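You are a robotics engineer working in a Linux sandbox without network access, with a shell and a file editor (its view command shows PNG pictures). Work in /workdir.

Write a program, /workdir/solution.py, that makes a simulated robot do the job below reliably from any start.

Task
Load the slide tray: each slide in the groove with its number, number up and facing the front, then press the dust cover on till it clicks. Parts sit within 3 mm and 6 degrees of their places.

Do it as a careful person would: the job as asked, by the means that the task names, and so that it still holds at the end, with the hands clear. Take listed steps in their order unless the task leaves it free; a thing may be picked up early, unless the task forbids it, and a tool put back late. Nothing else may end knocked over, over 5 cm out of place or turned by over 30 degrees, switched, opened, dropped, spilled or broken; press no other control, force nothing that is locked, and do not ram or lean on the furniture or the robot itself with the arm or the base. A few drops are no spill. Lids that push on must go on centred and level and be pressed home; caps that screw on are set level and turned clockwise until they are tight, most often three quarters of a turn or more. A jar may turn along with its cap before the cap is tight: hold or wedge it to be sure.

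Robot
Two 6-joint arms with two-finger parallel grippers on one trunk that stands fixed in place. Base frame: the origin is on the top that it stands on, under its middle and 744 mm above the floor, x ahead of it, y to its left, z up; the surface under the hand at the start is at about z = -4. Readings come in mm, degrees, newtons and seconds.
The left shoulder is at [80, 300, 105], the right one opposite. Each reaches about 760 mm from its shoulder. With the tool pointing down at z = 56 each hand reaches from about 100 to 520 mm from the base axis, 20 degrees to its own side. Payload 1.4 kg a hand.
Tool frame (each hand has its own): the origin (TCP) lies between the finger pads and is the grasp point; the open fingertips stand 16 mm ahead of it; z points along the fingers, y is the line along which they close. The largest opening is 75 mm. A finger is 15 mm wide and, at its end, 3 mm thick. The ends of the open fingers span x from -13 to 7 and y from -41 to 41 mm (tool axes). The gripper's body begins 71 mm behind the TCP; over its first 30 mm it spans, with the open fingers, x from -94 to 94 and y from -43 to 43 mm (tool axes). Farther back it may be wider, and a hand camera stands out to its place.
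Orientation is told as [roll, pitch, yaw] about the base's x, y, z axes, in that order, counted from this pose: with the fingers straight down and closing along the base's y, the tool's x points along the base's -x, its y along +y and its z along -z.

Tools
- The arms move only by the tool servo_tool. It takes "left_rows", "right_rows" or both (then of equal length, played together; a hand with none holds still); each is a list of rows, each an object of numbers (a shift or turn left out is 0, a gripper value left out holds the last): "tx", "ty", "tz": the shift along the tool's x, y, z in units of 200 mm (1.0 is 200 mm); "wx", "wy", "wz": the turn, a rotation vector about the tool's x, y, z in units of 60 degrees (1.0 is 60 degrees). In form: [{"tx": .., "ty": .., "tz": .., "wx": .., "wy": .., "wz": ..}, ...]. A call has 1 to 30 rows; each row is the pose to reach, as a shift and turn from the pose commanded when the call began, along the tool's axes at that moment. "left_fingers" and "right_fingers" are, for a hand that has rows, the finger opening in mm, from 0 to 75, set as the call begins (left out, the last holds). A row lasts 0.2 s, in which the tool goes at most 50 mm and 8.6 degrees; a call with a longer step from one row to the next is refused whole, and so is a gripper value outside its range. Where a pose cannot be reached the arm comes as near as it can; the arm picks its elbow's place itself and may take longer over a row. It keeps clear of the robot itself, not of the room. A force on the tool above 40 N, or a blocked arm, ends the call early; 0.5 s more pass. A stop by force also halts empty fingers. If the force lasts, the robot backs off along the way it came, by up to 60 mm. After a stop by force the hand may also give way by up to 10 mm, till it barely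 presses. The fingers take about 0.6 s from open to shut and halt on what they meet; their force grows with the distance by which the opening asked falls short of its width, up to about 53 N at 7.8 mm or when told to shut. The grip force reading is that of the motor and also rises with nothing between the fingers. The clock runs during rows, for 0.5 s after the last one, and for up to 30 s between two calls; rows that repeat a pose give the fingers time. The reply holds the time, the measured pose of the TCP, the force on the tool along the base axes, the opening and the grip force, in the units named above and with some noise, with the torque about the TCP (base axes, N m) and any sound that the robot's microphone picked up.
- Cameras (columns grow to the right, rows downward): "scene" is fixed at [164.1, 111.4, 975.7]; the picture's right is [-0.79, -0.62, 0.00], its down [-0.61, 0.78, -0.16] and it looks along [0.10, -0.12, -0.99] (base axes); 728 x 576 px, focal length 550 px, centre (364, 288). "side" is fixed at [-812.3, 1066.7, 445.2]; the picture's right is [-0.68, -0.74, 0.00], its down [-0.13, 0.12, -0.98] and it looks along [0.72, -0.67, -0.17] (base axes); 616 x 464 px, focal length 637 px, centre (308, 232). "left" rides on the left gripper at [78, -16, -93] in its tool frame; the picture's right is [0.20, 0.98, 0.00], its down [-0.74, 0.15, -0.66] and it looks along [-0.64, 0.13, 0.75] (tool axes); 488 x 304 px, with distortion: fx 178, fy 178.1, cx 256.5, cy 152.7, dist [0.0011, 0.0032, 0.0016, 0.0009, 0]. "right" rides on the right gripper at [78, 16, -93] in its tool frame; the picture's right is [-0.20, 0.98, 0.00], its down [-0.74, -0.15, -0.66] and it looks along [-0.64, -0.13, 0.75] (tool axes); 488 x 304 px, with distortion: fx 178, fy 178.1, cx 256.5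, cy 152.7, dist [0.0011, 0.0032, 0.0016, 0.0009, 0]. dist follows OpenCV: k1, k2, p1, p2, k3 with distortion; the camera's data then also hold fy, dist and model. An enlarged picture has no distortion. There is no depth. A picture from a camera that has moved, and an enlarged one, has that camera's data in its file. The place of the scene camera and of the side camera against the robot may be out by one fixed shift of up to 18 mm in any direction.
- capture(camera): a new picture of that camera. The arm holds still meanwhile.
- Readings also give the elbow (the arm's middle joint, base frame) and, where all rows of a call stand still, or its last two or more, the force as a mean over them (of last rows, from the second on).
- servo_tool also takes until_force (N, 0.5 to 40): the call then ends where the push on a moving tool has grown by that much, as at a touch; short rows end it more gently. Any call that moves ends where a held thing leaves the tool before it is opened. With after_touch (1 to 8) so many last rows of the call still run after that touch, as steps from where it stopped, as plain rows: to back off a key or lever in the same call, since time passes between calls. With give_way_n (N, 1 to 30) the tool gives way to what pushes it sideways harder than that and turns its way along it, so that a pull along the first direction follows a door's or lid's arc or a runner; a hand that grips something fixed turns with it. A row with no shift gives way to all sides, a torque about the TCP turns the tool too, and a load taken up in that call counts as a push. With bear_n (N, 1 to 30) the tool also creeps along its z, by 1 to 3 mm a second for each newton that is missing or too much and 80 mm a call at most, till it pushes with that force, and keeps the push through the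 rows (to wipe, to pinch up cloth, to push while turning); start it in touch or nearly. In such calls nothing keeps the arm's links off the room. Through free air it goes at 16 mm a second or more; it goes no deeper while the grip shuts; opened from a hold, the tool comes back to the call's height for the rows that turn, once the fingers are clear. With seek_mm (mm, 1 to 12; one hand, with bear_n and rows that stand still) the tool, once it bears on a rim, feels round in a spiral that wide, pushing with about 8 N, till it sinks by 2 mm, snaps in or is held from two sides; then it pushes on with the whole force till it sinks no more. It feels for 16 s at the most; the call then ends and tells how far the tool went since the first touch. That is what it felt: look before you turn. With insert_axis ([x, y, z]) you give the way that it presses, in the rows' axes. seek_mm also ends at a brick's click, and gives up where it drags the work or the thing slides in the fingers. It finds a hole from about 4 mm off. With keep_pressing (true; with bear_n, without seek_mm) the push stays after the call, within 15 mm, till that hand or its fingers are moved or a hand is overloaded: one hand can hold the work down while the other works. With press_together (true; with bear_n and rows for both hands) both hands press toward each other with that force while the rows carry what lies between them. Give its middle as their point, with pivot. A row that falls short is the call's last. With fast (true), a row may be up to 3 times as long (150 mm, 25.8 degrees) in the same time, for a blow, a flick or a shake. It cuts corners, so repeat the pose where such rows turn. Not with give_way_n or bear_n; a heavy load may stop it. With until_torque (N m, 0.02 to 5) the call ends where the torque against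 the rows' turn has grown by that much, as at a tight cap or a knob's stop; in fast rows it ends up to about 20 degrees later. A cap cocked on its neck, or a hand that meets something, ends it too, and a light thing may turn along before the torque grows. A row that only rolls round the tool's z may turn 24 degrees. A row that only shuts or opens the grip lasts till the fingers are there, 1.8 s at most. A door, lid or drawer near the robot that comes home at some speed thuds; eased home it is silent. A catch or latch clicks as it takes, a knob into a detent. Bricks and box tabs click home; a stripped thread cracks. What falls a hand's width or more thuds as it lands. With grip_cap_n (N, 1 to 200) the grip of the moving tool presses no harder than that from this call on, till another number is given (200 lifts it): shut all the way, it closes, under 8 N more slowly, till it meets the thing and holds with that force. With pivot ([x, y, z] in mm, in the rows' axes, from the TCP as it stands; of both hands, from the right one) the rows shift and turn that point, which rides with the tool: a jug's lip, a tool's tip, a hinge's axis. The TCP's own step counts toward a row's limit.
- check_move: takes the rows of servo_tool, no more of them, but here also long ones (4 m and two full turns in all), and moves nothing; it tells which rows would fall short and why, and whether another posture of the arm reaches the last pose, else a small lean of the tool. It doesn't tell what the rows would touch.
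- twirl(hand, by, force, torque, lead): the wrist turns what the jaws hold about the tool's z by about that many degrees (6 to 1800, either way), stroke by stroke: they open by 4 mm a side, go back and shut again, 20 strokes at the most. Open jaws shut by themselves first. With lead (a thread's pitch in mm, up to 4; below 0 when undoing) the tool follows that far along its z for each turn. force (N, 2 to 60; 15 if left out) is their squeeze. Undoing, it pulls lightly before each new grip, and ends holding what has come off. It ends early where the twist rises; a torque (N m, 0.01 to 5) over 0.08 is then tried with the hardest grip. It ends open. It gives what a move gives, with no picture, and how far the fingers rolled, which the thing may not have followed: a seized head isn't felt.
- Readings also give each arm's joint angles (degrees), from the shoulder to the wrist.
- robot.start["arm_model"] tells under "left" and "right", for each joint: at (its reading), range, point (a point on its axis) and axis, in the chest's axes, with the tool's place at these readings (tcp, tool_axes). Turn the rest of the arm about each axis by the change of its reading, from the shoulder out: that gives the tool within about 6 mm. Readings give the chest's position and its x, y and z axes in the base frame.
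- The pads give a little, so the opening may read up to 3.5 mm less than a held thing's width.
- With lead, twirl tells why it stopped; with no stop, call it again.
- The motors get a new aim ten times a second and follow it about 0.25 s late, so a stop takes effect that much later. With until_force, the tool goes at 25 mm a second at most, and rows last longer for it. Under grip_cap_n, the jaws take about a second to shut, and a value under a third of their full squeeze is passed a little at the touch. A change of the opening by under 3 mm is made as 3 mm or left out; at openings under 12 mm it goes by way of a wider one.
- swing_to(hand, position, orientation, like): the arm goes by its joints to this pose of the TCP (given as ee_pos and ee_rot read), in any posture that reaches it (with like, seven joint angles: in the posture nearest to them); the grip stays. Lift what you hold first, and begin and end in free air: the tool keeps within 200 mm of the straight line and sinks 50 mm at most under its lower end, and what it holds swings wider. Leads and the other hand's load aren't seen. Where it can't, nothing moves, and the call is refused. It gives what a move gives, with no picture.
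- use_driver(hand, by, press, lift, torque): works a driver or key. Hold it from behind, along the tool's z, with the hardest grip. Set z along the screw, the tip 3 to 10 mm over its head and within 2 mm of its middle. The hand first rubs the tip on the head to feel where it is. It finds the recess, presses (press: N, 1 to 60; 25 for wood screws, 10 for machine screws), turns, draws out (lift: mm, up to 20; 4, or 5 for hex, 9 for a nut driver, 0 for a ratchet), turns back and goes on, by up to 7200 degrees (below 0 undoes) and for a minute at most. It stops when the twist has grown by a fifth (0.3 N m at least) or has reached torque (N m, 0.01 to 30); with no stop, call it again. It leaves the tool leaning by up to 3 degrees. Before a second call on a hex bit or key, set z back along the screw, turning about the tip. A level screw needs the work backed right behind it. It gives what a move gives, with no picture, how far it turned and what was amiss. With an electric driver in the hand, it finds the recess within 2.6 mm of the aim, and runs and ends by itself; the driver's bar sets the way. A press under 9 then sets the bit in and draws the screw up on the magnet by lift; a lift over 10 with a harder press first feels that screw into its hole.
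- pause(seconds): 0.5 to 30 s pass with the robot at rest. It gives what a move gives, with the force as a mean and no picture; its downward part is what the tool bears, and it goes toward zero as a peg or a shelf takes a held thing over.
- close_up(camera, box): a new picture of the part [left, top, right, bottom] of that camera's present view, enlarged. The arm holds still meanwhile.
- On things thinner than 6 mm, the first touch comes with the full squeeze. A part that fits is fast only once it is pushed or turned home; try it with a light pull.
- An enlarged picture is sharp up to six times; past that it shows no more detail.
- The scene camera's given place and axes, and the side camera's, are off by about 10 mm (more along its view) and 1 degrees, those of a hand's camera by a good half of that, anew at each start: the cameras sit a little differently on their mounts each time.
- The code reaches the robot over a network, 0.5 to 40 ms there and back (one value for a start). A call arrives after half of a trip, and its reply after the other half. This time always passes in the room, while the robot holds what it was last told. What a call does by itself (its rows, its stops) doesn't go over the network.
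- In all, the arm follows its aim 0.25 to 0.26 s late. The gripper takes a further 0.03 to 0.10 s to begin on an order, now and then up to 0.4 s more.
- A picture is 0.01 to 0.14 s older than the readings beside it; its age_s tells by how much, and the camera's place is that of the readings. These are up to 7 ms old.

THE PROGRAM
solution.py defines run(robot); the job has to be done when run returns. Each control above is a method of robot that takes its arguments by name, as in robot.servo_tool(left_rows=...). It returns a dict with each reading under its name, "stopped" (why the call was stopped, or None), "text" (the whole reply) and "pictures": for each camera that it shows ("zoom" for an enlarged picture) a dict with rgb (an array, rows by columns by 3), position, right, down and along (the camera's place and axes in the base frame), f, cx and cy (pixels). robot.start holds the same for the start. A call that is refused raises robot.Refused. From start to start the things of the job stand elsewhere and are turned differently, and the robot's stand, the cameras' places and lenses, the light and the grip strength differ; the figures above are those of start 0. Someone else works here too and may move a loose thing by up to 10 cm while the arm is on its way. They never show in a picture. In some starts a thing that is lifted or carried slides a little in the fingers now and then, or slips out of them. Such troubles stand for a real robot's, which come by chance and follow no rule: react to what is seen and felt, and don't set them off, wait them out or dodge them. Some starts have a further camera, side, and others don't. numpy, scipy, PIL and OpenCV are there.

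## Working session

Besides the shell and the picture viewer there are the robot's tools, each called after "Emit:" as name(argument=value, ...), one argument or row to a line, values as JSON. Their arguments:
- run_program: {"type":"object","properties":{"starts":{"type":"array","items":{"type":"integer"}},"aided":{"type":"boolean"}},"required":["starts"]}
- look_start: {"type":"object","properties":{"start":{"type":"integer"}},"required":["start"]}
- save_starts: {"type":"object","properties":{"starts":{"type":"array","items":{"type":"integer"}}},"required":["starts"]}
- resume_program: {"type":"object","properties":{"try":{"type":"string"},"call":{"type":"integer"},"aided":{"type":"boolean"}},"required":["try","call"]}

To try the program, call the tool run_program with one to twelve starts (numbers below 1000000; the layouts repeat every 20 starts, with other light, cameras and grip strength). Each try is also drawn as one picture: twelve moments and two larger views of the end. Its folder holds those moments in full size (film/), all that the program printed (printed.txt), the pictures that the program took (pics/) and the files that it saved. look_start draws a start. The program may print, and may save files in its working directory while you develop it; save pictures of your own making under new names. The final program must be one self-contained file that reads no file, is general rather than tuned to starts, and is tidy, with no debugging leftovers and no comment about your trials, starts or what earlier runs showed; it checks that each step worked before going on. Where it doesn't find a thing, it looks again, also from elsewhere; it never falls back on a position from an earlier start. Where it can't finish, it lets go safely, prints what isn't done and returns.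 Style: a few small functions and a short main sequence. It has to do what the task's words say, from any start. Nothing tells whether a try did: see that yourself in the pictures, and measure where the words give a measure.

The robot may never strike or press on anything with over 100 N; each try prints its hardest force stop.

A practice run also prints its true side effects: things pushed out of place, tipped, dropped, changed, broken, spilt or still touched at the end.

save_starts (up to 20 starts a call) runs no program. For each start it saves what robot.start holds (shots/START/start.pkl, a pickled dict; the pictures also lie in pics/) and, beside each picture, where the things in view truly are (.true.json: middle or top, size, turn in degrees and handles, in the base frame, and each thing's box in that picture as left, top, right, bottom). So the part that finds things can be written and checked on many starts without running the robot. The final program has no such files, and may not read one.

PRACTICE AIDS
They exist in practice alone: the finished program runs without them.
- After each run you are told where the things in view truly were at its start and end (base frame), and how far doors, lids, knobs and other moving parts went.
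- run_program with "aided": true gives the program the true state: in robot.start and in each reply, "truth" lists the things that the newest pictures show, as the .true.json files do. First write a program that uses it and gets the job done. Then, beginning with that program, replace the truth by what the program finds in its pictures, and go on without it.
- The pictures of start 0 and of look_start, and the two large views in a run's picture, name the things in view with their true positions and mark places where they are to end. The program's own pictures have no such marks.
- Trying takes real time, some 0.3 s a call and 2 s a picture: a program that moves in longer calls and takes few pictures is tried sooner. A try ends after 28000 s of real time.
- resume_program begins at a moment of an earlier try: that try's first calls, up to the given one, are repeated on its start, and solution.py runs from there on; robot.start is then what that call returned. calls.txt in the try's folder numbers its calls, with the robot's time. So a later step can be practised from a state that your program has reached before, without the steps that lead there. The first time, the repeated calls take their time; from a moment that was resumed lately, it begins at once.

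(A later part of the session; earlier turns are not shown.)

Emit:
run_program(
  starts=[1,2,3,6,7,8,10,12],
  aided=true,
)

```text
start 1: the program ran to its end; ended at 521 s after 318 calls; force stops 0; side effects: none; picture: runs/013_start1/film.png
truly, at the start (base frame, mm): red slide middle [484.0, 142.0, 24.0], turned -94.0 degrees; yellow slide middle [298.0, -187.0, 24.0], turned -94.0 degrees; blue slide middle [410.0, 147.0, 24.0], turned -94.0 degrees; white slide middle [362.0, -351.0, 24.0], turned -94.0 degrees; green slide middle [287.0, -346.0, 24.0], turned -94.0 degrees; orange slide middle [404.0, 67.0, 24.0], turned -94.0 degrees; purple slide middle [373.0, -192.0, 24.0], turned -94.0 degrees; grey slide middle [479.0, 62.0, 24.0], turned -94.0 degrees; pink slide middle [367.0, -271.0, 24.0], turned -94.0 degrees; teal slide middle [415.0, 227.0, 24.0], turned -94.0 degrees; brown slide middle [293.0, -267.0, 24.0], turned -94.0 degrees; dust cover middle [447.0, -277.0, 27.0], turned -4.0 degrees; slide tray middle [361.0, -61.0, 14.0], turned -94.0 degrees; slide tray board middle [361.0, -61.0, 2.0], turned -94.0 degrees; slide tray leaflet middle [630.0, -78.0, 124.0], turned -96.0 degrees
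truly, at the end (base frame, mm): red slide middle [282.0, -56.0, 29.0], turned -93.0 degrees; yellow slide middle [298.0, -57.0, 29.0], turned -94.0 degrees; blue slide middle [314.0, -58.0, 29.0], turned -93.0 degrees; white slide middle [329.0, -59.0, 29.0], turned -93.0 degrees; green slide middle [346.0, -59.0, 29.0], turned -93.0 degrees; orange slide middle [362.0, -60.0, 29.0], turned -93.0 degrees; purple slide middle [378.0, -61.0, 29.0], turned -93.0 degrees; grey slide middle [393.0, -62.0, 29.0], turned -93.0 degrees; pink slide middle [409.0, -64.0, 29.0], turned -94.0 degrees; teal slide middle [425.0, -64.0, 29.0], turned -93.0 degrees; brown slide middle [504.0, -57.0, 1.0], turned -106.0 degrees; dust cover middle [361.0, -61.0, 49.0], turned 87.0 degrees; slide tray middle [361.0, -61.0, 14.0], turned -93.0 degrees; slide tray board middle [361.0, -61.0, 2.0], turned -94.0 degrees

start 2: the program ran to its end; ended at 466 s after 286 calls; force stops 0; side effects: none; picture: runs/013_start2/film.png
truly, at the start (base frame, mm): red slide middle [450.0, 195.0, 25.0], turned -90.0 degrees; yellow slide middle [287.0, -146.0, 25.0], turned -90.0 degrees; blue slide middle [375.0, 195.0, 25.0], turned -90.0 degrees; white slide middle [363.0, -306.0, 25.0], turned -90.0 degrees; green slide middle [288.0, -306.0, 25.0], turned -90.0 degrees; orange slide middle [376.0, 115.0, 25.0], turned -90.0 degrees; purple slide middle [362.0, -146.0, 25.0], turned -90.0 degrees; grey slide middle [451.0, 115.0, 25.0], turned -90.0 degrees; pink slide middle [363.0, -226.0, 25.0], turned -90.0 degrees; teal slide middle [375.0, 275.0, 25.0], turned -90.0 degrees; brown slide middle [288.0, -226.0, 25.0], turned -90.0 degrees; dust cover middle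 [443.0, -225.0, 28.0], turned 0.0 degrees; slide tray middle [342.0, -16.0, 15.0], turned -90.0 degrees; slide tray board middle [342.0, -16.0, 3.0], turned -90.0 degrees; slide tray leaflet middle [613.0, 18.0, 124.0], turned -90.0 degrees
truly, at the end (base frame, mm): red slide middle [262.0, -17.0, 30.0], turned -90.0 degrees; yellow slide middle [278.0, -17.0, 30.0], turned -90.0 degrees; blue slide middle [294.0, -17.0, 30.0], turned -89.0 degrees; white slide middle [310.0, -17.0, 30.0], turned -90.0 degrees; green slide middle [326.0, -16.0, 30.0], turned -90.0 degrees; orange slide middle [342.0, -16.0, 30.0], turned -90.0 degrees; purple slide middle [358.0, -16.0, 30.0], turned -90.0 degrees; grey slide middle [374.0, -17.0, 30.0], turned -90.0 degrees; pink slide middle [390.0, -17.0, 30.0], turned -90.0 degrees; teal slide middle [406.0, -15.0, 30.0], turned -89.0 degrees; brown slide middle [487.0, -12.0, 1.0], turned -78.0 degrees; dust cover middle [438.0, -227.0, 28.0], turned 1.0 degrees; slide tray middle [342.0, -16.0, 15.0], turned -90.0 degrees; slide tray board middle [342.0, -16.0, 3.0], turned -90.0 degrees

start 3: the program ran to its end; ended at 519 s after 320 calls; force stops 0; side effects: none; picture: runs/013_start3/film.png
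truly, at the start (base frame, mm): red slide middle [477.0, 169.0, 23.0], turned -96.0 degrees; yellow slide middle [278.0, -152.0, 23.0], turned -96.0 degrees; blue slide middle [403.0, 177.0, 23.0], turned -96.0 degrees; white slide middle [337.0, -319.0, 23.0], turned -96.0 degrees; green slide middle [262.0, -312.0, 23.0], turned -96.0 degrees; orange slide middle [394.0, 97.0, 23.0], turned -96.0 degrees; purple slide middle [353.0, -160.0, 23.0], turned -96.0 degrees; grey slide middle [469.0, 89.0, 23.0], turned -96.0 degrees; pink slide middle [345.0, -240.0, 23.0], turned -96.0 degrees; teal slide middle [411.0, 256.0, 23.0], turned -96.0 degrees; brown slide middle [270.0, -232.0, 23.0], turned -96.0 degrees; dust cover middle [424.0, -248.0, 26.0], turned -6.0 degrees; slide tray middle [346.0, -29.0, 14.0], turned -96.0 degrees; slide tray board middle [346.0, -29.0, 1.0], turned -96.0 degrees; slide tray leaflet middle [607.0, -39.0, 123.0], turned -97.0 degrees
truly, at the end (base frame, mm): red slide middle [266.0, -21.0, 28.0], turned -96.0 degrees; yellow slide middle [282.0, -22.0, 28.0], turned -96.0 degrees; blue slide middle [298.0, -24.0, 28.0], turned -96.0 degrees; white slide middle [314.0, -25.0, 28.0], turned -96.0 degrees; green slide middle [262.0, -312.0, 23.0], turned -96.0 degrees; orange slide middle [343.0, -33.0, 40.0], turned -95.0 degrees; purple slide middle [382.0, -37.0, 39.0], turned -96.0 degrees; grey slide middle [345.0, -32.0, 33.0], turned -93.0 degrees; pink slide middle [370.0, -30.0, 33.0], turned -96.0 degrees; teal slide middle [431.0, 84.0, 23.0], turned 83.0 degrees; brown slide middle [408.0, -37.0, 31.0], turned -96.0 degrees; dust cover middle [346.0, -29.0, 48.0], turned 84.0 degrees; slide tray middle [346.0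, -29.0, 14.0], turned -96.0 degrees; slide tray board middle [346.0, -29.0, 1.0], turned -96.0 degrees; slide tray leaflet middle [607.0, -39.0, 123.0], turned -97.0 degrees

start 6: the program ran to its end; ended at 538 s after 316 calls; force stops 1, the hardest at 41 N; side effects: show tray tipped; show tray was pushed out of place; show cover is still touched; picture: runs/013_start6/film.png
truly, at the start (base frame, mm): red slide middle [502.0, 239.0, 32.0], turned -92.0 degrees; yellow slide middle [325.0, -95.0, 32.0], turned -92.0 degrees; blue slide middle [427.0, 242.0, 32.0], turned -92.0 degrees; white slide middle [395.0, -257.0, 32.0], turned -92.0 degrees; green slide middle [320.0, -255.0, 32.0], turned -92.0 degrees; orange slide middle [424.0, 162.0, 32.0], turned -92.0 degrees; purple slide middle [400.0, -97.0, 32.0], turned -92.0 degrees; grey slide middle [499.0, 159.0, 32.0], turned -92.0 degrees; pink slide middle [398.0, -177.0, 32.0], turned -92.0 degrees; teal slide middle [430.0, 322.0, 32.0], turned -92.0 degrees; brown slide middle [323.0, -175.0, 32.0], turned -92.0 degrees; dust cover middle [478.0, -180.0, 35.0], turned -2.0 degrees; slide tray middle [385.0, 33.0, 23.0], turned -92.0 degrees; slide tray board middle [385.0, 33.0, 10.0], turned -92.0 degrees; slide tray leaflet middle [645.0, 22.0, 132.0], turned -92.0 degrees
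truly, at the end (base frame, mm): red slide middle [299.0, -29.0, 41.0], turned 83.0 degrees; yellow slide middle [315.0, -69.0, 32.0], turned 95.0 degrees; blue slide middle [328.0, -49.0, 42.0], turned 81.0 degrees; white slide middle [338.0, -81.0, 32.0], turned 81.0 degrees; green slide middle [356.0, -84.0, 32.0], turned 83.0 degrees; orange slide middle [373.0, -88.0, 32.0], turned 85.0 degrees; purple slide middle [388.0, -90.0, 32.0], turned 82.0 degrees; grey slide middle [442.0, -90.0, 15.0], turned -172.0 degrees; pink slide middle [441.0, -70.0, 12.0], turned -150.0 degrees; teal slide middle [475.0, -104.0, 11.0], turned -147.0 degrees; brown slide middle [468.0, -54.0, 9.0], turned -10.0 degrees; dust cover middle [280.0, -322.0, 119.0], turned 1.0 degrees; slide tray middle [380.0, -23.0, 52.0], turned 83.0 degrees; slide tray board middle [385.0, 34.0, 10.0], turned -92.0 degrees

start 7: the program ran to its end; ended at 541 s after 326 calls; force stops 0; side effects: none; picture: runs/013_start7/film.png
truly, at the start (base frame, mm): red slide middle [477.0, 197.0, 24.0], turned -92.0 degrees; yellow slide middle [297.0, -135.0, 24.0], turned -92.0 degrees; blue slide middle [402.0, 200.0, 24.0], turned -92.0 degrees; white slide middle [366.0, -299.0, 24.0], turned -92.0 degrees; green slide middle [291.0, -295.0, 24.0], turned -92.0 degrees; orange slide middle [398.0, 120.0, 24.0], turned -92.0 degrees; purple slide middle [372.0, -139.0, 24.0], turned -92.0 degrees; grey slide middle [473.0, 117.0, 24.0], turned -92.0 degrees; pink slide middle [369.0, -219.0, 24.0], turned -92.0 degrees; teal slide middle [405.0, 280.0, 24.0], turned -92.0 degrees; brown slide middle [294.0, -215.0, 24.0], turned -92.0 degrees; dust cover middle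 [449.0, -222.0, 27.0], turned -2.0 degrees; slide tray middle [358.0, -8.0, 15.0], turned -92.0 degrees; slide tray board middle [358.0, -8.0, 2.0], turned -92.0 degrees; slide tray leaflet middle [632.0, -13.0, 124.0], turned -93.0 degrees
truly, at the end (base frame, mm): red slide middle [277.0, -4.0, 29.0], turned -92.0 degrees; yellow slide middle [294.0, -5.0, 29.0], turned -93.0 degrees; blue slide middle [310.0, -6.0, 29.0], turned -92.0 degrees; white slide middle [326.0, -7.0, 29.0], turned -93.0 degrees; green slide middle [342.0, -7.0, 29.0], turned -93.0 degrees; orange slide middle [358.0, -8.0, 29.0], turned -92.0 degrees; purple slide middle [373.0, -9.0, 29.0], turned -93.0 degrees; grey slide middle [390.0, -9.0, 29.0], turned -92.0 degrees; pink slide middle [405.0, -11.0, 29.0], turned -93.0 degrees; teal slide middle [421.0, -11.0, 29.0], turned -92.0 degrees; brown slide middle [438.0, -11.0, 29.0], turned -92.0 degrees; dust cover middle [358.0, -8.0, 49.0], turned 88.0 degrees; slide tray middle [358.0, -8.0, 15.0], turned -92.0 degrees; slide tray board middle [358.0, -8.0, 2.0], turned -92.0 degrees

start 8: the program ran to its end; ended at 528 s after 320 calls; force stops 0; side effects: none; picture: runs/013_start8/film.png
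truly, at the start (base frame, mm): red slide middle [462.0, 226.0, 27.0], turned -84.0 degrees; yellow slide middle [334.0, -129.0, 27.0], turned -84.0 degrees; blue slide middle [387.0, 218.0, 27.0], turned -84.0 degrees; white slide middle [425.0, -281.0, 27.0], turned -84.0 degrees; green slide middle [351.0, -288.0, 27.0], turned -84.0 degrees; orange slide middle [396.0, 139.0, 27.0], turned -84.0 degrees; purple slide middle [408.0, -121.0, 27.0], turned -84.0 degrees; grey slide middle [470.0, 147.0, 27.0], turned -84.0 degrees; pink slide middle [417.0, -201.0, 27.0], turned -84.0 degrees; teal slide middle [379.0, 298.0, 27.0], turned -84.0 degrees; brown slide middle [342.0, -209.0, 27.0], turned -84.0 degrees; dust cover middle [496.0, -193.0, 30.0], turned 6.0 degrees; slide tray middle [375.0, 6.0, 18.0], turned -84.0 degrees; slide tray board middle [375.0, 6.0, 5.0], turned -84.0 degrees; slide tray leaflet middle [649.0, 32.0, 127.0], turned -84.0 degrees
truly, at the end (base frame, mm): red slide middle [294.0, -4.0, 32.0], turned -84.0 degrees; yellow slide middle [311.0, -2.0, 32.0], turned -84.0 degrees; blue slide middle [327.0, 0.0, 32.0], turned -84.0 degrees; white slide middle [343.0, 2.0, 32.0], turned -84.0 degrees; green slide middle [358.0, 4.0, 32.0], turned -84.0 degrees; orange slide middle [374.0, 5.0, 32.0], turned -84.0 degrees; purple slide middle [390.0, 7.0, 32.0], turned -84.0 degrees; grey slide middle [406.0, 8.0, 32.0], turned -84.0 degrees; pink slide middle [422.0, 11.0, 32.0], turned -84.0 degrees; teal slide middle [438.0, 11.0, 32.0], turned -84.0 degrees; brown slide middle [454.0, 13.0, 32.0], turned -84.0 degrees; dust cover middle [374.0, 5.0, 52.0], turned 96.0 degrees; slide tray middle [374.0, 5.0, 18.0], turned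 -84.0 degrees; slide tray board middle [375.0, 6.0, 5.0], turned -84.0 degrees

start 10: the program ran to its end; ended at 530 s after 321 calls; force stops 0; side effects: none; picture: runs/013_start10/film.png
truly, at the start (base frame, mm): red slide middle [435.0, 232.0, 28.0], turned -87.0 degrees; yellow slide middle [291.0, -117.0, 28.0], turned -87.0 degrees; blue slide middle [361.0, 227.0, 28.0], turned -87.0 degrees; white slide middle [375.0, -273.0, 28.0], turned -87.0 degrees; green slide middle [300.0, -277.0, 28.0], turned -87.0 degrees; orange slide middle [365.0, 148.0, 28.0], turned -87.0 degrees; purple slide middle [366.0, -113.0, 28.0], turned -87.0 degrees; grey slide middle [440.0, 152.0, 28.0], turned -87.0 degrees; pink slide middle [371.0, -193.0, 28.0], turned -87.0 degrees; teal slide middle [356.0, 307.0, 28.0], turned -87.0 degrees; brown slide middle [296.0, -197.0, 28.0], turned -87.0 degrees; dust cover middle [450.0, -188.0, 31.0], turned 3.0 degrees; slide tray middle [338.0, 16.0, 18.0], turned -87.0 degrees; slide tray board middle [338.0, 16.0, 6.0], turned -87.0 degrees; slide tray leaflet middle [603.0, 25.0, 128.0], turned -88.0 degrees
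truly, at the end (base frame, mm): red slide middle [259.0, 10.0, 33.0], turned -87.0 degrees; yellow slide middle [274.0, 11.0, 33.0], turned -86.0 degrees; blue slide middle [290.0, 12.0, 33.0], turned -87.0 degrees; white slide middle [306.0, 14.0, 33.0], turned -87.0 degrees; green slide middle [322.0, 15.0, 33.0], turned -87.0 degrees; orange slide middle [338.0, 15.0, 33.0], turned -86.0 degrees; purple slide middle [355.0, 16.0, 33.0], turned -87.0 degrees; grey slide middle [371.0, 17.0, 33.0], turned -87.0 degrees; pink slide middle [386.0, 18.0, 33.0], turned -87.0 degrees; teal slide middle [402.0, 19.0, 33.0], turned -86.0 degrees; brown slide middle [418.0, 20.0, 33.0], turned -86.0 degrees; dust cover middle [338.0, 15.0, 53.0], turned 93.0 degrees; slide tray middle [338.0, 15.0, 18.0], turned -87.0 degrees; slide tray board middle [338.0, 16.0, 6.0], turned -87.0 degrees; slide tray leaflet middle [603.0, 25.0, 128.0], turned -88.0 degrees

start 12: the program ran to its end; ended at 462 s after 285 calls; force stops 0; side effects: none; picture: runs/013_start12/film.png
truly, at the start (base frame, mm): red slide middle [513.0, 197.0, 28.0], turned -95.0 degrees; yellow slide middle [319.0, -128.0, 28.0], turned -95.0 degrees; blue slide middle [438.0, 203.0, 28.0], turned -95.0 degrees; white slide middle [380.0, -294.0, 28.0], turned -95.0 degrees; green slide middle [305.0, -287.0, 28.0], turned -95.0 degrees; orange slide middle [431.0, 123.0, 28.0], turned -95.0 degrees; purple slide middle [394.0, -134.0, 28.0], turned -95.0 degrees; grey slide middle [506.0, 117.0, 28.0], turned -95.0 degrees; pink slide middle [387.0, -214.0, 28.0], turned -95.0 degrees; teal slide middle [445.0, 283.0, 28.0], turned -95.0 degrees; brown slide middle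 [312.0, -208.0, 28.0], turned -95.0 degrees; dust cover middle [467.0, -221.0, 31.0], turned -5.0 degrees; slide tray middle [385.0, -3.0, 19.0], turned -95.0 degrees; slide tray board middle [385.0, -3.0, 6.0], turned -95.0 degrees; slide tray leaflet middle [657.0, -55.0, 128.0], turned -95.0 degrees
truly, at the end (base frame, mm): red slide middle [306.0, 5.0, 33.0], turned -95.0 degrees; yellow slide middle [322.0, 3.0, 33.0], turned -95.0 degrees; blue slide middle [338.0, 2.0, 33.0], turned -95.0 degrees; white slide middle [354.0, 0.0, 33.0], turned -95.0 degrees; green slide middle [370.0, -1.0, 33.0], turned -95.0 degrees; orange slide middle [385.0, -2.0, 33.0], turned -95.0 degrees; purple slide middle [402.0, -4.0, 33.0], turned -95.0 degrees; grey slide middle [442.0, -10.0, 41.0], turned -96.0 degrees; pink slide middle [432.0, -22.0, 36.0], turned 173.0 degrees; teal slide middle [537.0, -6.0, 3.0], turned 175.0 degrees; brown slide middle [436.0, -5.0, 24.0], turned 175.0 degrees; dust cover middle [463.0, -222.0, 31.0], turned -4.0 degrees; slide tray middle [386.0, -3.0, 19.0], turned -95.0 degrees; slide tray board middle [385.0, -3.0, 6.0], turned -95.0 degrees
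```

```bash
cd /workdir; for s in 1 2 3 6 7 8 10 12; do echo == $s; grep -E 'NOTE|TROUBLE|errors|fingers' runs/013_start$s/dbg.txt | cut -c1-230; done
```

```text
== 1
#6 fingers [-4.3 -3.9 -3.6 -0.1 0.0 0.3] 1.00
#18 errors [-0.0 0.2 0.2 0.3 0.8 0.0 -5.8 -3.4 1.2 0.5 -0.6 0.3] 4.89
#35 fingers [4.5 7.1 -0.2 -0.4 0.0 0.3] 1.00
#47 errors [-0.1 -0.1 -0.4 -3.0 -2.1 -1.8 -19.2 -12.6 1.2 -0.5 -0.2 -1.3] 4.78
#72 TROUBLE 11 the tray's numbers don't show
#286 TROUBLE 1 the tray's numbers don't show
#314 NOTE None {'heard': 'snap'}
== 2
#6 fingers [-1.3 -0.2 5.8 0.3 0.0 -0.1] 0.99
#18 errors [-0.0 0.1 0.2 1.2 0.9 -4.2 8.8 2.9 0.4 0.5 -0.4 0.2] 4.93
#35 fingers [-6.1 -0.1 -3.2 -0.1 0.0 -0.2] 0.96
#47 errors [-0.0 0.1 0.1 1.2 2.4 -0.1 8.0 8.5 0.8 -0.3 -0.6 -0.3] 4.82
#72 TROUBLE 11 the tray's numbers don't show
#285 NOTE stopped in row 5 (right hand): the held thing left the tool; the commanded pose is now the measured one {'stopped in row 5 (right hand)': 'the held thing left the tool; the commanded pose is now the measured one'}
#285 TROUBLE 0 stopped in row 5 (right hand): the held thing left the tool; the commanded pose is now the measured one
== 3
#6 fingers [7.3 9.7 -5.5 0.2 -0.0 0.1] 0.94
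#18 errors [0.0 -0.4 0.5 3.8 3.5 1.4 27.0 -9.0 -1.0 0.3 -0.3 -1.0] 4.52
#35 fingers [-2.1 -3.6 -0.0 -0.2 0.0 -0.4] 0.94
#47 errors [-0.1 0.2 -0.1 0.2 0.0 0.3 13.1 -5.5 2.1 -0.4 -0.5 -0.9] 4.34
#72 TROUBLE 11 the tray's numbers don't show
#176 NOTE None {'right hand out of reach, approached as far as the arm can': "row 2 (row 2: the arm would meet the robot's body; short by 19.0 mm and 0.0 degrees)"}
#178 NOTE None {'right hand out of reach, approached as far as the arm can': "row 1 (row 1: the arm would meet the robot's body; short by 6.0 mm and 0.0 degrees)"}
#180 NOTE None {'right hand out of reach, approached as far as the arm can': "row 1 (row 1: the arm would meet the robot's body; short by 7.0 mm and 0.0 degrees)"}
#182 NOTE None {'right hand out of reach, approached as far as the arm can': "row 1 (row 1: the arm would meet the robot's body; short by 7.0 mm and 0.0 degrees)"}
#186 TROUBLE 5 slide 5 is not in the fingers
#316 NOTE None {'heard': 'snap'}
== 6
#6 fingers [10.4 5.2 -2.7 0.1 0.0 0.6] 1.00
#18 errors [0.0 -0.2 -0.0 1.3 0.8 0.7 -8.8 -9.1 -9.3 0.5 -0.4 -0.5] 4.78
#35 fingers [4.9 -2.9 -1.2 -0.2 0.0 -0.2] 0.82
#47 errors [-0.1 -0.2 0.4 2.0 -0.3 -5.1 -2.7 -9.3 -9.2 -0.4 -0.3 -2.0] 5.53
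#72 TROUBLE 11 the tray's numbers don't show
#315 NOTE stopped in row 7 (right hand): the force on the tool passed its limit at 41 N (the readings are from after the stop); the commanded pose is now the measured one {'stops so far': '1, the hardest at 41 N', 'stopped in row 
#315 TROUBLE 0 stopped in row 7 (right hand): the force on the tool passed its limit at 41 N (the readings are from after the stop); the commanded pose is now the measured one
#316 NOTE None {'stops so far': '1, the hardest at 41 N'}
== 7
#6 fingers [1.3 -1.2 -2.6 -0.4 0.0 0.7] 0.68
#8 fingers [1.0 -0.7 0.3 0.2 0.0 0.2] 0.97
#20 errors [-0.0 0.2 0.4 3.1 -2.5 1.2 10.8 13.8 -1.0 0.3 -0.6 -0.1] 5.52
#37 fingers [3.5 -0.0 -2.6 -0.1 0.0 -0.2] 0.94
#49 errors [-0.0 -0.1 0.0 -0.3 1.0 1.4 -8.9 3.9 -0.5 -0.5 -0.3 -1.1] 4.61
#74 TROUBLE 11 the tray's numbers don't show
#322 NOTE None {'heard': 'snap'}
== 8
#6 fingers [7.2 5.8 -8.9 0.3 0.0 0.2] 0.93
#18 errors [-0.1 0.2 -0.1 0.5 -1.7 -3.2 13.8 0.7 -3.4 0.4 -0.4 1.1] 4.44
#35 fingers [3.0 -4.8 -11.7 0.2 -0.0 -0.5] 0.78
#37 fingers [3.1 -5.0 -10.5 -0.3 0.0 0.0] 0.94
#49 errors [-0.0 0.2 -0.1 1.5 0.1 -1.7 14.4 -4.6 -4.1 -0.5 -0.4 -0.1] 4.77
#74 TROUBLE 11 the tray's numbers don't show
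#316 NOTE None {'heard': 'snap'}
== 10
#6 fingers [-0.8 -0.4 -4.4 0.5 0.0 -0.5] 1.00
#18 errors [-0.1 0.3 0.4 1.8 1.7 -2.8 8.6 -11.5 -3.7 0.5 -0.7 1.4] 5.66
#35 fingers [-5.7 5.4 -1.4 -0.3 0.0 0.5] 0.97
#47 errors [0.1 0.2 -0.3 -2.3 1.9 -1.9 -11.7 -4.5 -3.0 -0.4 -0.4 1.1] 4.06
#72 TROUBLE 11 the tray's numbers don't show
#317 NOTE None {'heard': 'snap'}
== 12
#6 fingers [-7.8 0.9 0.1 0.3 0.0 0.0] 0.93
#18 errors [-0.0 0.1 0.0 0.9 -0.0 -6.1 -16.1 -12.9 -2.9 0.3 -0.2 1.1] 4.87
#35 fingers [9.9 3.0 -1.9 -0.7 0.0 0.6] 1.00
#47 errors [0.1 0.0 -0.3 -0.8 3.0 -1.7 -30.6 -6.7 -3.8 -0.5 -0.1 1.3] 4.86
#73 TROUBLE 11 the tray's numbers don't show
#284 NOTE stopped in row 6 (right hand): the held thing left the tool; the commanded pose is now the measured one {'stopped in row 6 (right hand)': 'the held thing left the tool; the commanded pose is now the measured one'}
#284 TROUBLE 0 stopped in row 6 (right hand): the held thing left the tool; the commanded pose is now the measured one
```

```bash
cd /workdir && for s in 1 2 12; do echo == $s; awk '/ pick 11/{f=1} / pick 10/{f=0} f' runs/013_start$s/dbg.txt | grep -v bearings| cut -c1-200; done
```

```text
== 1
#64 pick 11 [-57.4 -212.6 0.4 -0.2 0.5 -0.1] 0.91
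#64 read 11 0.82 0.95
#65     mv r 80.50 [288.8, -270.3, 38.3] [-1.9, -26.2, -4.2] F [0.6, 0.3, -0.6] g 68.00 0.10
#66 at [-57.0 -212.3 0.8 -0.2 -0.7 0.2] 0.99 miss [0.1 -0.6 -0.2 -0.1 1.4 -0.2]
#67     mv r 83.20 [289.0, -270.1, 38.3] [-1.7, -26.2, -4.3] F [0.3, -0.2, 1.3] g 49.50 22.20
#68     mv r 84.70 [289.1, -270.3, 56.5] [-1.8, -25.8, -4.3] F [-0.7, 0.1, -0.6] g 49.50 22.60
#69     mv r 85.80 [288.4, -270.9, 115.4] [-1.9, -25.7, -4.2] F [0.6, -0.3, -0.7] g 49.50 22.80
#70     mv r 88.20 [437.6, -71.5, 122.3] [-2.3, -28.1, -3.6] F [-2.1, -0.7, -0.8] g 49.50 22.40
#71     mv r 91.50 [435.4, -68.6, 102.2] [-2.5, -27.9, -3.6] F [0.2, -0.2, -0.5] g 49.50 22.80
#72 TROUBLE 11 the tray's numbers don't show
#74     mv r 93.40 [435.6, -68.8, 102.3] [-2.6, -28.1, -3.5] F [1.0, -0.1, -0.2] g 68.40 0.00
#75     mv r 94.70 [435.5, -69.6, 173.6] [-2.3, -28.4, -3.7] F [-1.2, -1.8, -2.0] g 68.40 0.10
#77     mv r 97.50 [261.8, -332.9, 158.6] [-0.9, -27.0, -2.3] F [0.9, 1.1, -0.4] g 68.40 0.00
#79     mv r 98.40 [261.8, -332.9, 158.5] [-0.9, -27.0, -2.3] F [0.0, 0.4, -0.1] g 68.40 0.00
#79 TRUTH 11 [142.4 14.0 2.0] -12.00 90
#80     mv l 100.20 [400.6, 226.9, 122.5] [-1.5, -29.5, -4.5] F [-1.6, 1.3, -0.3] g 68.00 0.00
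#81     mv l 103.70 [407.2, 225.4, 78.8] [-1.5, -29.5, -4.4] F [-0.6, 0.0, 0.3] g 68.00 0.10
== 2
#64 pick 11 [-57.0 -212.1 0.2 -0.5 0.1 0.0] 0.92
#64 read 11 0.83 0.97
#65     mv r 80.20 [280.6, -222.8, 47.7] [2.7, -29.8, 0.3] F [-0.2, -0.3, -0.3] g 67.90 0.00
#66 at [-56.5 -212.5 0.6 -0.6 -0.6 0.0] 0.99 miss [0.1 0.5 0.3 -0.0 0.8 0.2]
#67     mv r 82.80 [280.6, -222.9, 47.7] [2.6, -29.8, 0.4] F [-0.3, 1.0, 0.8] g 49.30 22.50
#68     mv r 84.30 [279.3, -223.5, 65.0] [2.4, -29.5, 0.6] F [-0.9, -0.9, -0.7] g 49.30 22.30
#69     mv r 85.50 [279.8, -223.9, 124.7] [2.4, -29.4, 0.5] F [-0.8, 0.8, 0.1] g 49.30 21.80
#70     mv r 87.80 [411.3, -12.9, 128.7] [3.8, -29.1, -0.4] F [1.0, 1.5, -0.2] g 49.30 22.60
#71     mv r 91.10 [409.0, -10.3, 107.9] [3.6, -28.9, -0.7] F [0.4, 0.5, 0.2] g 49.30 22.30
#72 TROUBLE 11 the tray's numbers don't show
#74     mv r 93.00 [409.4, -11.2, 108.1] [3.6, -28.9, -0.7] F [-1.1, -1.2, -0.6] g 68.50 0.00
#75     mv r 94.10 [409.3, -11.6, 179.0] [3.8, -29.1, -0.8] F [-0.7, -1.9, -2.0] g 68.50 0.10
#77     mv r 96.80 [284.8, -324.6, 172.2] [1.8, -32.1, 0.1] F [0.3, -0.9, 0.8] g 68.50 0.00
#79     mv r 97.80 [283.8, -324.6, 171.3] [1.8, -32.0, 0.1] F [0.1, 0.2, 0.0] g 68.50 0.00
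#79 TRUTH 11 [146.0 3.0 1.0] 13.00 100
#80     mv l 99.30 [362.1, 272.3, 125.8] [-4.3, -30.0, 4.4] F [-2.0, 0.2, -2.4] g 67.90 0.00
#81     mv l 102.90 [367.6, 271.9, 81.8] [-4.2, -30.2, 4.6] F [-0.9, -0.2, 0.0] g 67.90 0.00
== 12
#65 pick 11 [-57.0 -211.9 -0.2 -0.1 1.6 0.4] 0.97
#65 read 11 0.81 0.97
#66     mv r 80.50 [307.0, -207.9, 45.5] [3.0, -26.0, -6.3] F [0.7, -0.4, 0.2] g 68.10 0.00
#67 at [-57.6 -212.0 0.2 -0.2 0.9 0.7] 0.98 miss [1.0 -0.3 -0.0 -0.3 0.8 -0.1]
#68     mv r 83.20 [306.7, -207.7, 45.4] [3.2, -25.8, -6.5] F [-1.1, -1.3, 0.8] g 49.20 21.30
#69     mv r 84.70 [306.7, -208.6, 63.3] [3.0, -25.5, -6.5] F [-0.3, 1.5, -0.7] g 49.20 21.30
#70     mv r 85.80 [307.7, -210.7, 122.3] [2.9, -25.4, -6.5] F [-0.9, 0.9, -0.8] g 49.20 20.70
#71     mv r 88.20 [460.0, -13.6, 128.9] [3.4, -26.9, -7.2] F [-1.2, -1.1, -1.0] g 49.20 21.00
#72     mv r 91.50 [456.9, -11.4, 107.8] [3.1, -26.7, -6.9] F [-1.4, -0.4, 0.1] g 49.20 21.10
#73 TROUBLE 11 the tray's numbers don't show
#75     mv r 93.30 [457.6, -11.3, 107.8] [3.2, -26.9, -7.0] F [0.6, 0.1, 1.2] g 68.30 0.00
#76     mv r 94.60 [455.8, -13.4, 181.2] [3.4, -27.0, -7.0] F [-2.4, -1.7, -1.4] g 68.30 0.10
#78     mv r 97.50 [273.6, -320.9, 163.2] [4.1, -30.1, -2.7] F [1.2, 0.7, 0.5] g 68.30 0.10
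#80     mv r 98.50 [273.6, -321.0, 163.2] [4.1, -30.1, -2.8] F [0.0, 0.5, 0.3] g 68.30 0.00
#80 TRUTH 11 [49.0 2.3 21.0] 270.00 54
#81     mv l 100.20 [429.3, 284.5, 130.7] [-3.7, -29.9, 1.5] F [0.5, 0.6, -0.4] g 68.10 0.10
#82     mv l 103.70 [436.9, 282.7, 85.2] [-3.7, -29.9, 1.4] F [0.6, 1.0, 0.4] g 68.10 0.10
```

```bash
cd /workdir && tail -42 runs/013_start6/dbg.txt | grep -v bearings | cut -c1-170; echo; for s in 2 12; do tail -9 runs/013_start$s/dbg.txt | grep -v NOTE | cut -c1-150; done
```

```text
#297     mv r 501.20 [383.3, 40.1, 111.3] [-0.2, -33.5, 84.5] F [-4.0, -5.0, 21.0] g 49.40 55.70
#298 held [8.0 4.4 47.4 -0.8 -3.2 89.6] 0.79 grip [2.4 0.1 44.2 -0.1 -30.0 -0.1]
#298 TRUTH 0 [7.9 4.3 74.0] 180.00 3
#299     mv r 504.90 [384.2, 41.0, 107.5] [1.3, -33.3, 84.1] F [-4.3, -5.6, 22.8] g 49.40 55.50
#300 held [8.7 4.3 47.8 0.0 -2.1 90.1] 0.76 grip [3.0 0.1 44.0 -0.1 -30.0 -0.1]
#300 TRUTH 0 [9.9 4.3 74.0] 180.00 2
#301     mv r 508.60 [383.0, 40.8, 103.6] [1.1, -33.3, 84.1] F [-1.8, -5.7, 23.7] g 49.40 56.00
#302 held [9.7 4.8 46.7 -0.6 -2.7 89.8] 0.76 grip [3.3 0.1 43.8 -0.2 -29.9 -0.1]
#302 TRUTH 0 [8.9 3.3 74.0] 180.00 3
#303     mv r 512.30 [384.2, 40.4, 102.0] [0.9, -33.4, 84.0] F [-1.6, -5.6, 24.4] g 49.40 56.40
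#304 held [12.1 4.5 46.0 -0.6 -2.9 89.8] 0.76 grip [3.6 0.1 43.6 -0.2 -29.9 -0.1]
#304 TRUTH 0 [11.9 3.4 73.0] 180.00 3
#305     mv r 517.70 [382.0, 39.8, 99.5] [0.3, -34.2, 84.6] F [-3.1, -5.9, 29.8] g 49.40 55.70
#306 held [12.3 4.6 44.4 -1.1 -4.3 89.6] 0.76 grip [3.8 0.0 43.6 -0.2 -29.9 -0.1]
#306 TRUTH 0 [10.9 3.4 72.0] 180.00 4
#306 IN? False
#307     mv r 521.40 [382.5, 40.7, 99.0] [1.2, -33.6, 84.2] F [-0.5, -6.6, 31.8] g 49.40 55.90
#308 held [12.5 4.3 44.7 -0.8 -3.2 89.8] 0.78 grip [3.9 0.1 43.5 -0.2 -29.9 -0.1]
#308 TRUTH 0 [11.9 3.4 72.0] 180.00 4
#309     mv r 525.10 [381.7, 41.3, 98.5] [1.4, -33.5, 84.2] F [-0.4, -6.4, 32.5] g 49.40 55.90
#310 held [12.5 4.4 44.5 -0.9 -3.1 89.8] 0.77 grip [3.9 0.1 43.5 -0.2 -30.0 -0.1]
#310 TRUTH 0 [11.9 3.4 71.0] 180.00 4
#311     mv r 528.80 [381.1, 41.7, 97.8] [1.3, -33.7, 84.4] F [1.0, -6.4, 32.4] g 49.40 56.40
#312 held [12.4 4.5 44.2 -0.9 -3.4 89.8] 0.79 grip [4.1 0.1 43.4 -0.2 -29.9 -0.1]
#312 TRUTH 0 [11.9 3.4 71.0] 180.00 4
#313     mv r 532.50 [380.5, 42.7, 97.2] [1.6, -33.4, 84.4] F [2.5, -6.0, 33.5] g 49.40 56.20
#314 held [12.4 4.7 44.2 -1.0 -3.0 89.9] 0.74 grip [4.3 0.1 43.2 -0.2 -29.9 -0.1]
#314 TRUTH 0 [11.9 4.4 71.0] 180.00 5
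#315     mv r 534.50 [386.9, 42.1, 111.6] [-1.8, -35.3, 85.9] F [-0.2, -1.6, 6.6] g 49.40 56.10
#315 NOTE stopped in row 7 (right hand): the force on the tool passed its limit at 41 N (the readings are from after the stop); the commanded pose is now the measured one
#315 TROUBLE 0 stopped in row 7 (right hand): the force on the tool passed its limit at 41 N (the readings are from after the stop); the commanded pose is now the measure
#316     mv r 537.90 [280.3, -324.2, 159.8] [0.7, -28.3, -3.8] F [0.2, 0.8, -2.3] g 49.00 54.50
#316 NOTE None {'stops so far': '1, the hardest at 41 N'}

#280     mv r 457.00 [438.0, -223.0, 94.5] [3.0, -29.9, 0.4] F [0.2, 0.1, 1.2] g 75.00 0.10
#281 cover [99.2 -213.5 2.2 -0.7 0.4 0.5] 0.91 [0.1 1.9 32.5 0.3 0.2 0.3]
#282     mv r 460.60 [436.5, -224.9, 62.1] [2.8, -29.9, 0.3] F [0.5, -0.6, 0.0] g 75.00 0.00
#283 cover [99.1 -212.3 1.9 -0.5 0.6 0.4] 0.94 [-1.0 -1.4 0.5 0.0 -0.0 0.1]
#284     mv r 462.50 [436.3, -225.0, 62.3] [2.9, -29.9, 0.3] F [1.1, -0.2, 0.1] g 49.30 57.50
#285     mv r 463.90 [436.4, -224.7, 115.4] [2.8, -29.8, 0.4] F [3.0, -0.2, 0.9] g 0.00 39.90
#285 TROUBLE 0 stopped in row 5 (right hand): the held thing left the tool; the commanded pose is now the measured one
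#286     mv r 465.80 [283.8, -323.8, 169.3] [2.0, -32.3, -0.1] F [0.9, -0.9, 1.5] g 0.00 40.40
#279     mv r 452.70 [464.4, -220.7, 94.8] [3.7, -28.1, -6.8] F [-1.0, -0.8, -0.3] g 75.00 0.10
#280 cover [99.7 -211.6 0.2 -0.5 0.1 0.5] 0.99 [1.4 1.5 35.0 0.2 0.2 0.2]
#281     mv r 456.30 [462.5, -222.6, 59.4] [3.7, -28.2, -7.1] F [1.2, -0.7, 0.6] g 75.00 0.00
#282 cover [99.3 -212.0 0.5 -0.3 -0.4 0.4] 0.95 [0.2 -0.1 -0.7 0.0 0.6 -0.1]
#283     mv r 458.10 [462.0, -222.6, 59.0] [3.7, -28.2, -7.1] F [-0.1, 0.0, 0.0] g 49.20 54.90
#284     mv r 459.60 [462.5, -222.2, 127.4] [3.5, -27.9, -6.9] F [-1.5, 0.4, -2.1] g 0.00 41.90
#284 TROUBLE 0 stopped in row 6 (right hand): the held thing left the tool; the commanded pose is now the measured one
#285     mv r 461.80 [272.4, -321.6, 162.8] [4.1, -29.5, -2.5] F [1.1, 0.4, 0.4] g 0.00 42.40
```

```bash
cd /workdir && awk '/ TRUTH 11/{f=1} / pick 4/{f=0} f' runs/013_start3/dbg.txt | grep -v -E ' mv |NOTE|read' | cut -c1-150
```

```text
#79 TRUTH 11 [60.3 0.3 33.0] 0.00 90
#82 pick 10 [33.1 293.0 0.2 0.1 0.5 -0.7] 1.00
#84 at [32.8 293.1 0.6 0.1 0.1 -1.2] 1.00 miss [-0.8 -0.3 -1.1 -0.1 0.6 0.7]
#90 bearings [0.0 -0.7 -0.5 -0.1 -0.2 -0.3] 5
#90 held [62.7 1.0 61.8 0.3 -0.6 -0.2] 0.98 grip [-1.8 -0.8 31.6 -0.4 -29.7 -0.3]
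#92 bearings [-0.4 -0.9 0.0 -0.2 0.1 -0.0] 7
#92 held [63.7 -0.5 37.9 0.2 0.1 0.1] 0.99 grip [-1.8 -0.8 31.6 -0.6 -29.6 -0.3]
#95 bearings [1.2 -0.0 2.2 -0.0 -0.4 -0.2] 7
#95 held [68.9 -3.5 34.7 -0.6 -0.3 -0.6] 1.00 grip [-0.9 -0.8 31.3 -0.8 -32.6 0.0]
#98 TRUTH 10 [68.7 -2.8 59.0] 0.00 0
#101 pick 9 [18.0 -212.7 -0.4 -0.0 1.9 0.6] 0.97
#103 at [18.3 -212.6 0.0 -0.3 0.5 0.6] 0.95 miss [-0.3 -0.4 -0.9 0.2 1.4 -0.4]
#109 bearings [0.0 0.7 -0.9 0.2 -0.1 0.2] 7
#109 held [45.1 -0.2 62.5 0.4 -1.6 0.4] 0.98 grip [-0.9 0.5 30.9 -0.2 -28.5 0.1]
#111 bearings [0.1 0.3 0.2 -0.1 0.1 -0.0] 8
#111 held [47.9 -0.4 38.6 -0.1 -0.0 -0.3] 0.99 grip [-0.9 0.5 30.9 -0.3 -28.4 0.1]
#114 bearings [0.8 -0.2 1.4 0.1 -0.3 0.2] 9
#114 held [52.5 2.7 34.4 0.6 0.9 1.1] 0.95 grip [0.1 0.6 30.6 -0.1 -32.5 -0.4]
#117 TRUTH 9 [51.9 3.4 59.0] 0.00 0
#120 pick 8 [111.1 130.5 2.2 -0.1 0.6 -1.0] 0.96
#122 at [110.6 130.3 3.0 -0.3 -0.3 -1.9] 1.00 miss [-0.5 0.2 -1.4 0.2 1.0 1.0]
#128 bearings [-0.3 1.1 -2.1 0.2 0.2 0.4] 9
#128 held [29.8 2.0 60.4 0.0 -0.6 0.4] 0.95 grip [-1.4 -0.7 30.6 -0.1 -29.2 0.0]
#130 bearings [-0.1 -0.8 0.2 0.2 0.2 0.1] 9
#130 held [32.2 0.0 38.1 0.1 0.3 0.1] 0.93 grip [-1.3 -0.7 30.5 0.1 -29.3 0.1]
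#133 bearings [1.3 -0.3 1.8 -0.0 -0.3 -0.3] 8
#133 held [38.8 -4.0 37.7 -0.8 0.1 -1.3] 0.97 grip [0.0 -0.7 30.0 -0.1 -33.4 1.1]
#136 TRUTH 8 [6.4 -3.4 36.0] 1.00 96
#139 pick 7 [21.3 -131.3 0.7 -0.2 -0.1 0.3] 1.00
#141 at [20.9 -130.8 1.2 -0.1 -0.9 0.9] 0.99 miss [0.0 -0.7 -0.7 -0.1 0.9 -0.6]
#147 bearings [-1.1 0.3 -1.3 -0.3 0.2 -0.2] 9
#147 held [12.3 0.0 60.1 0.3 -0.1 0.1] 0.97 grip [-0.8 0.4 31.0 -0.5 -29.5 -0.1]
#149 bearings [0.3 -0.0 0.2 0.1 0.1 -0.0] 10
#149 held [16.4 -0.5 39.8 0.2 0.2 0.2] 0.97 grip [-0.9 0.4 31.0 -0.6 -29.8 -0.2]
#152 bearings [1.4 -0.4 0.8 -0.1 -0.4 0.1] 8
#152 held [18.1 0.2 39.2 0.1 8.4 0.7] 0.81 grip [3.1 0.5 29.8 0.1 -42.7 -1.5]
#155 TRUTH 7 [42.2 0.4 41.0] 1.00 93
#158 pick 6 [35.0 130.8 2.1 0.2 1.1 -0.7] 0.99
#160 at [35.1 131.0 2.6 -0.1 -0.1 -1.5] 0.99 miss [0.0 0.5 0.1 0.6 1.2 1.0]
#166 bearings [-0.7 0.9 -1.7 0.0 0.3 0.3] 10
#166 held [-3.4 2.3 60.0 -0.6 -0.5 -0.1] 0.99 grip [-1.3 -0.7 31.3 0.4 -29.1 0.1]
#168 bearings [-0.3 -0.6 0.0 -0.0 0.0 -0.1] 12
#168 held [-0.3 -0.5 38.1 -0.0 -0.1 0.1] 0.97 grip [-1.5 -0.7 31.4 0.3 -29.1 -0.0]
#171 bearings [0.8 -0.2 2.3 0.0 -0.2 -0.1] 11
#171 held [0.2 -1.7 37.2 -0.5 5.7 -0.5] 1.00 grip [1.0 -0.8 30.6 -0.1 -38.1 0.6]
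#174 TRUTH 6 [17.3 -2.2 44.0] 2.00 77
#177 pick 5 [-55.1 -292.6 1.3 -0.4 1.7 0.8] 0.96
#179 at [-55.8 -292.8 1.1 -0.4 1.9 0.9] 0.95 miss [-8.5 0.8 51.4 0.6 -0.8 -0.4]
#181 at [-55.7 -292.8 1.1 -0.4 1.7 0.9] 0.96 miss [-8.5 0.8 51.4 0.6 -0.7 -0.4]
#183 at [-55.8 -292.8 1.1 -0.4 1.7 0.9] 0.96 miss [-8.4 0.8 51.3 0.6 -0.7 -0.4]
#186 TROUBLE 5 slide 5 is not in the fingers
#193 TRUTH 5 [-55.0 -290.3 25.0] 0.00 0
```

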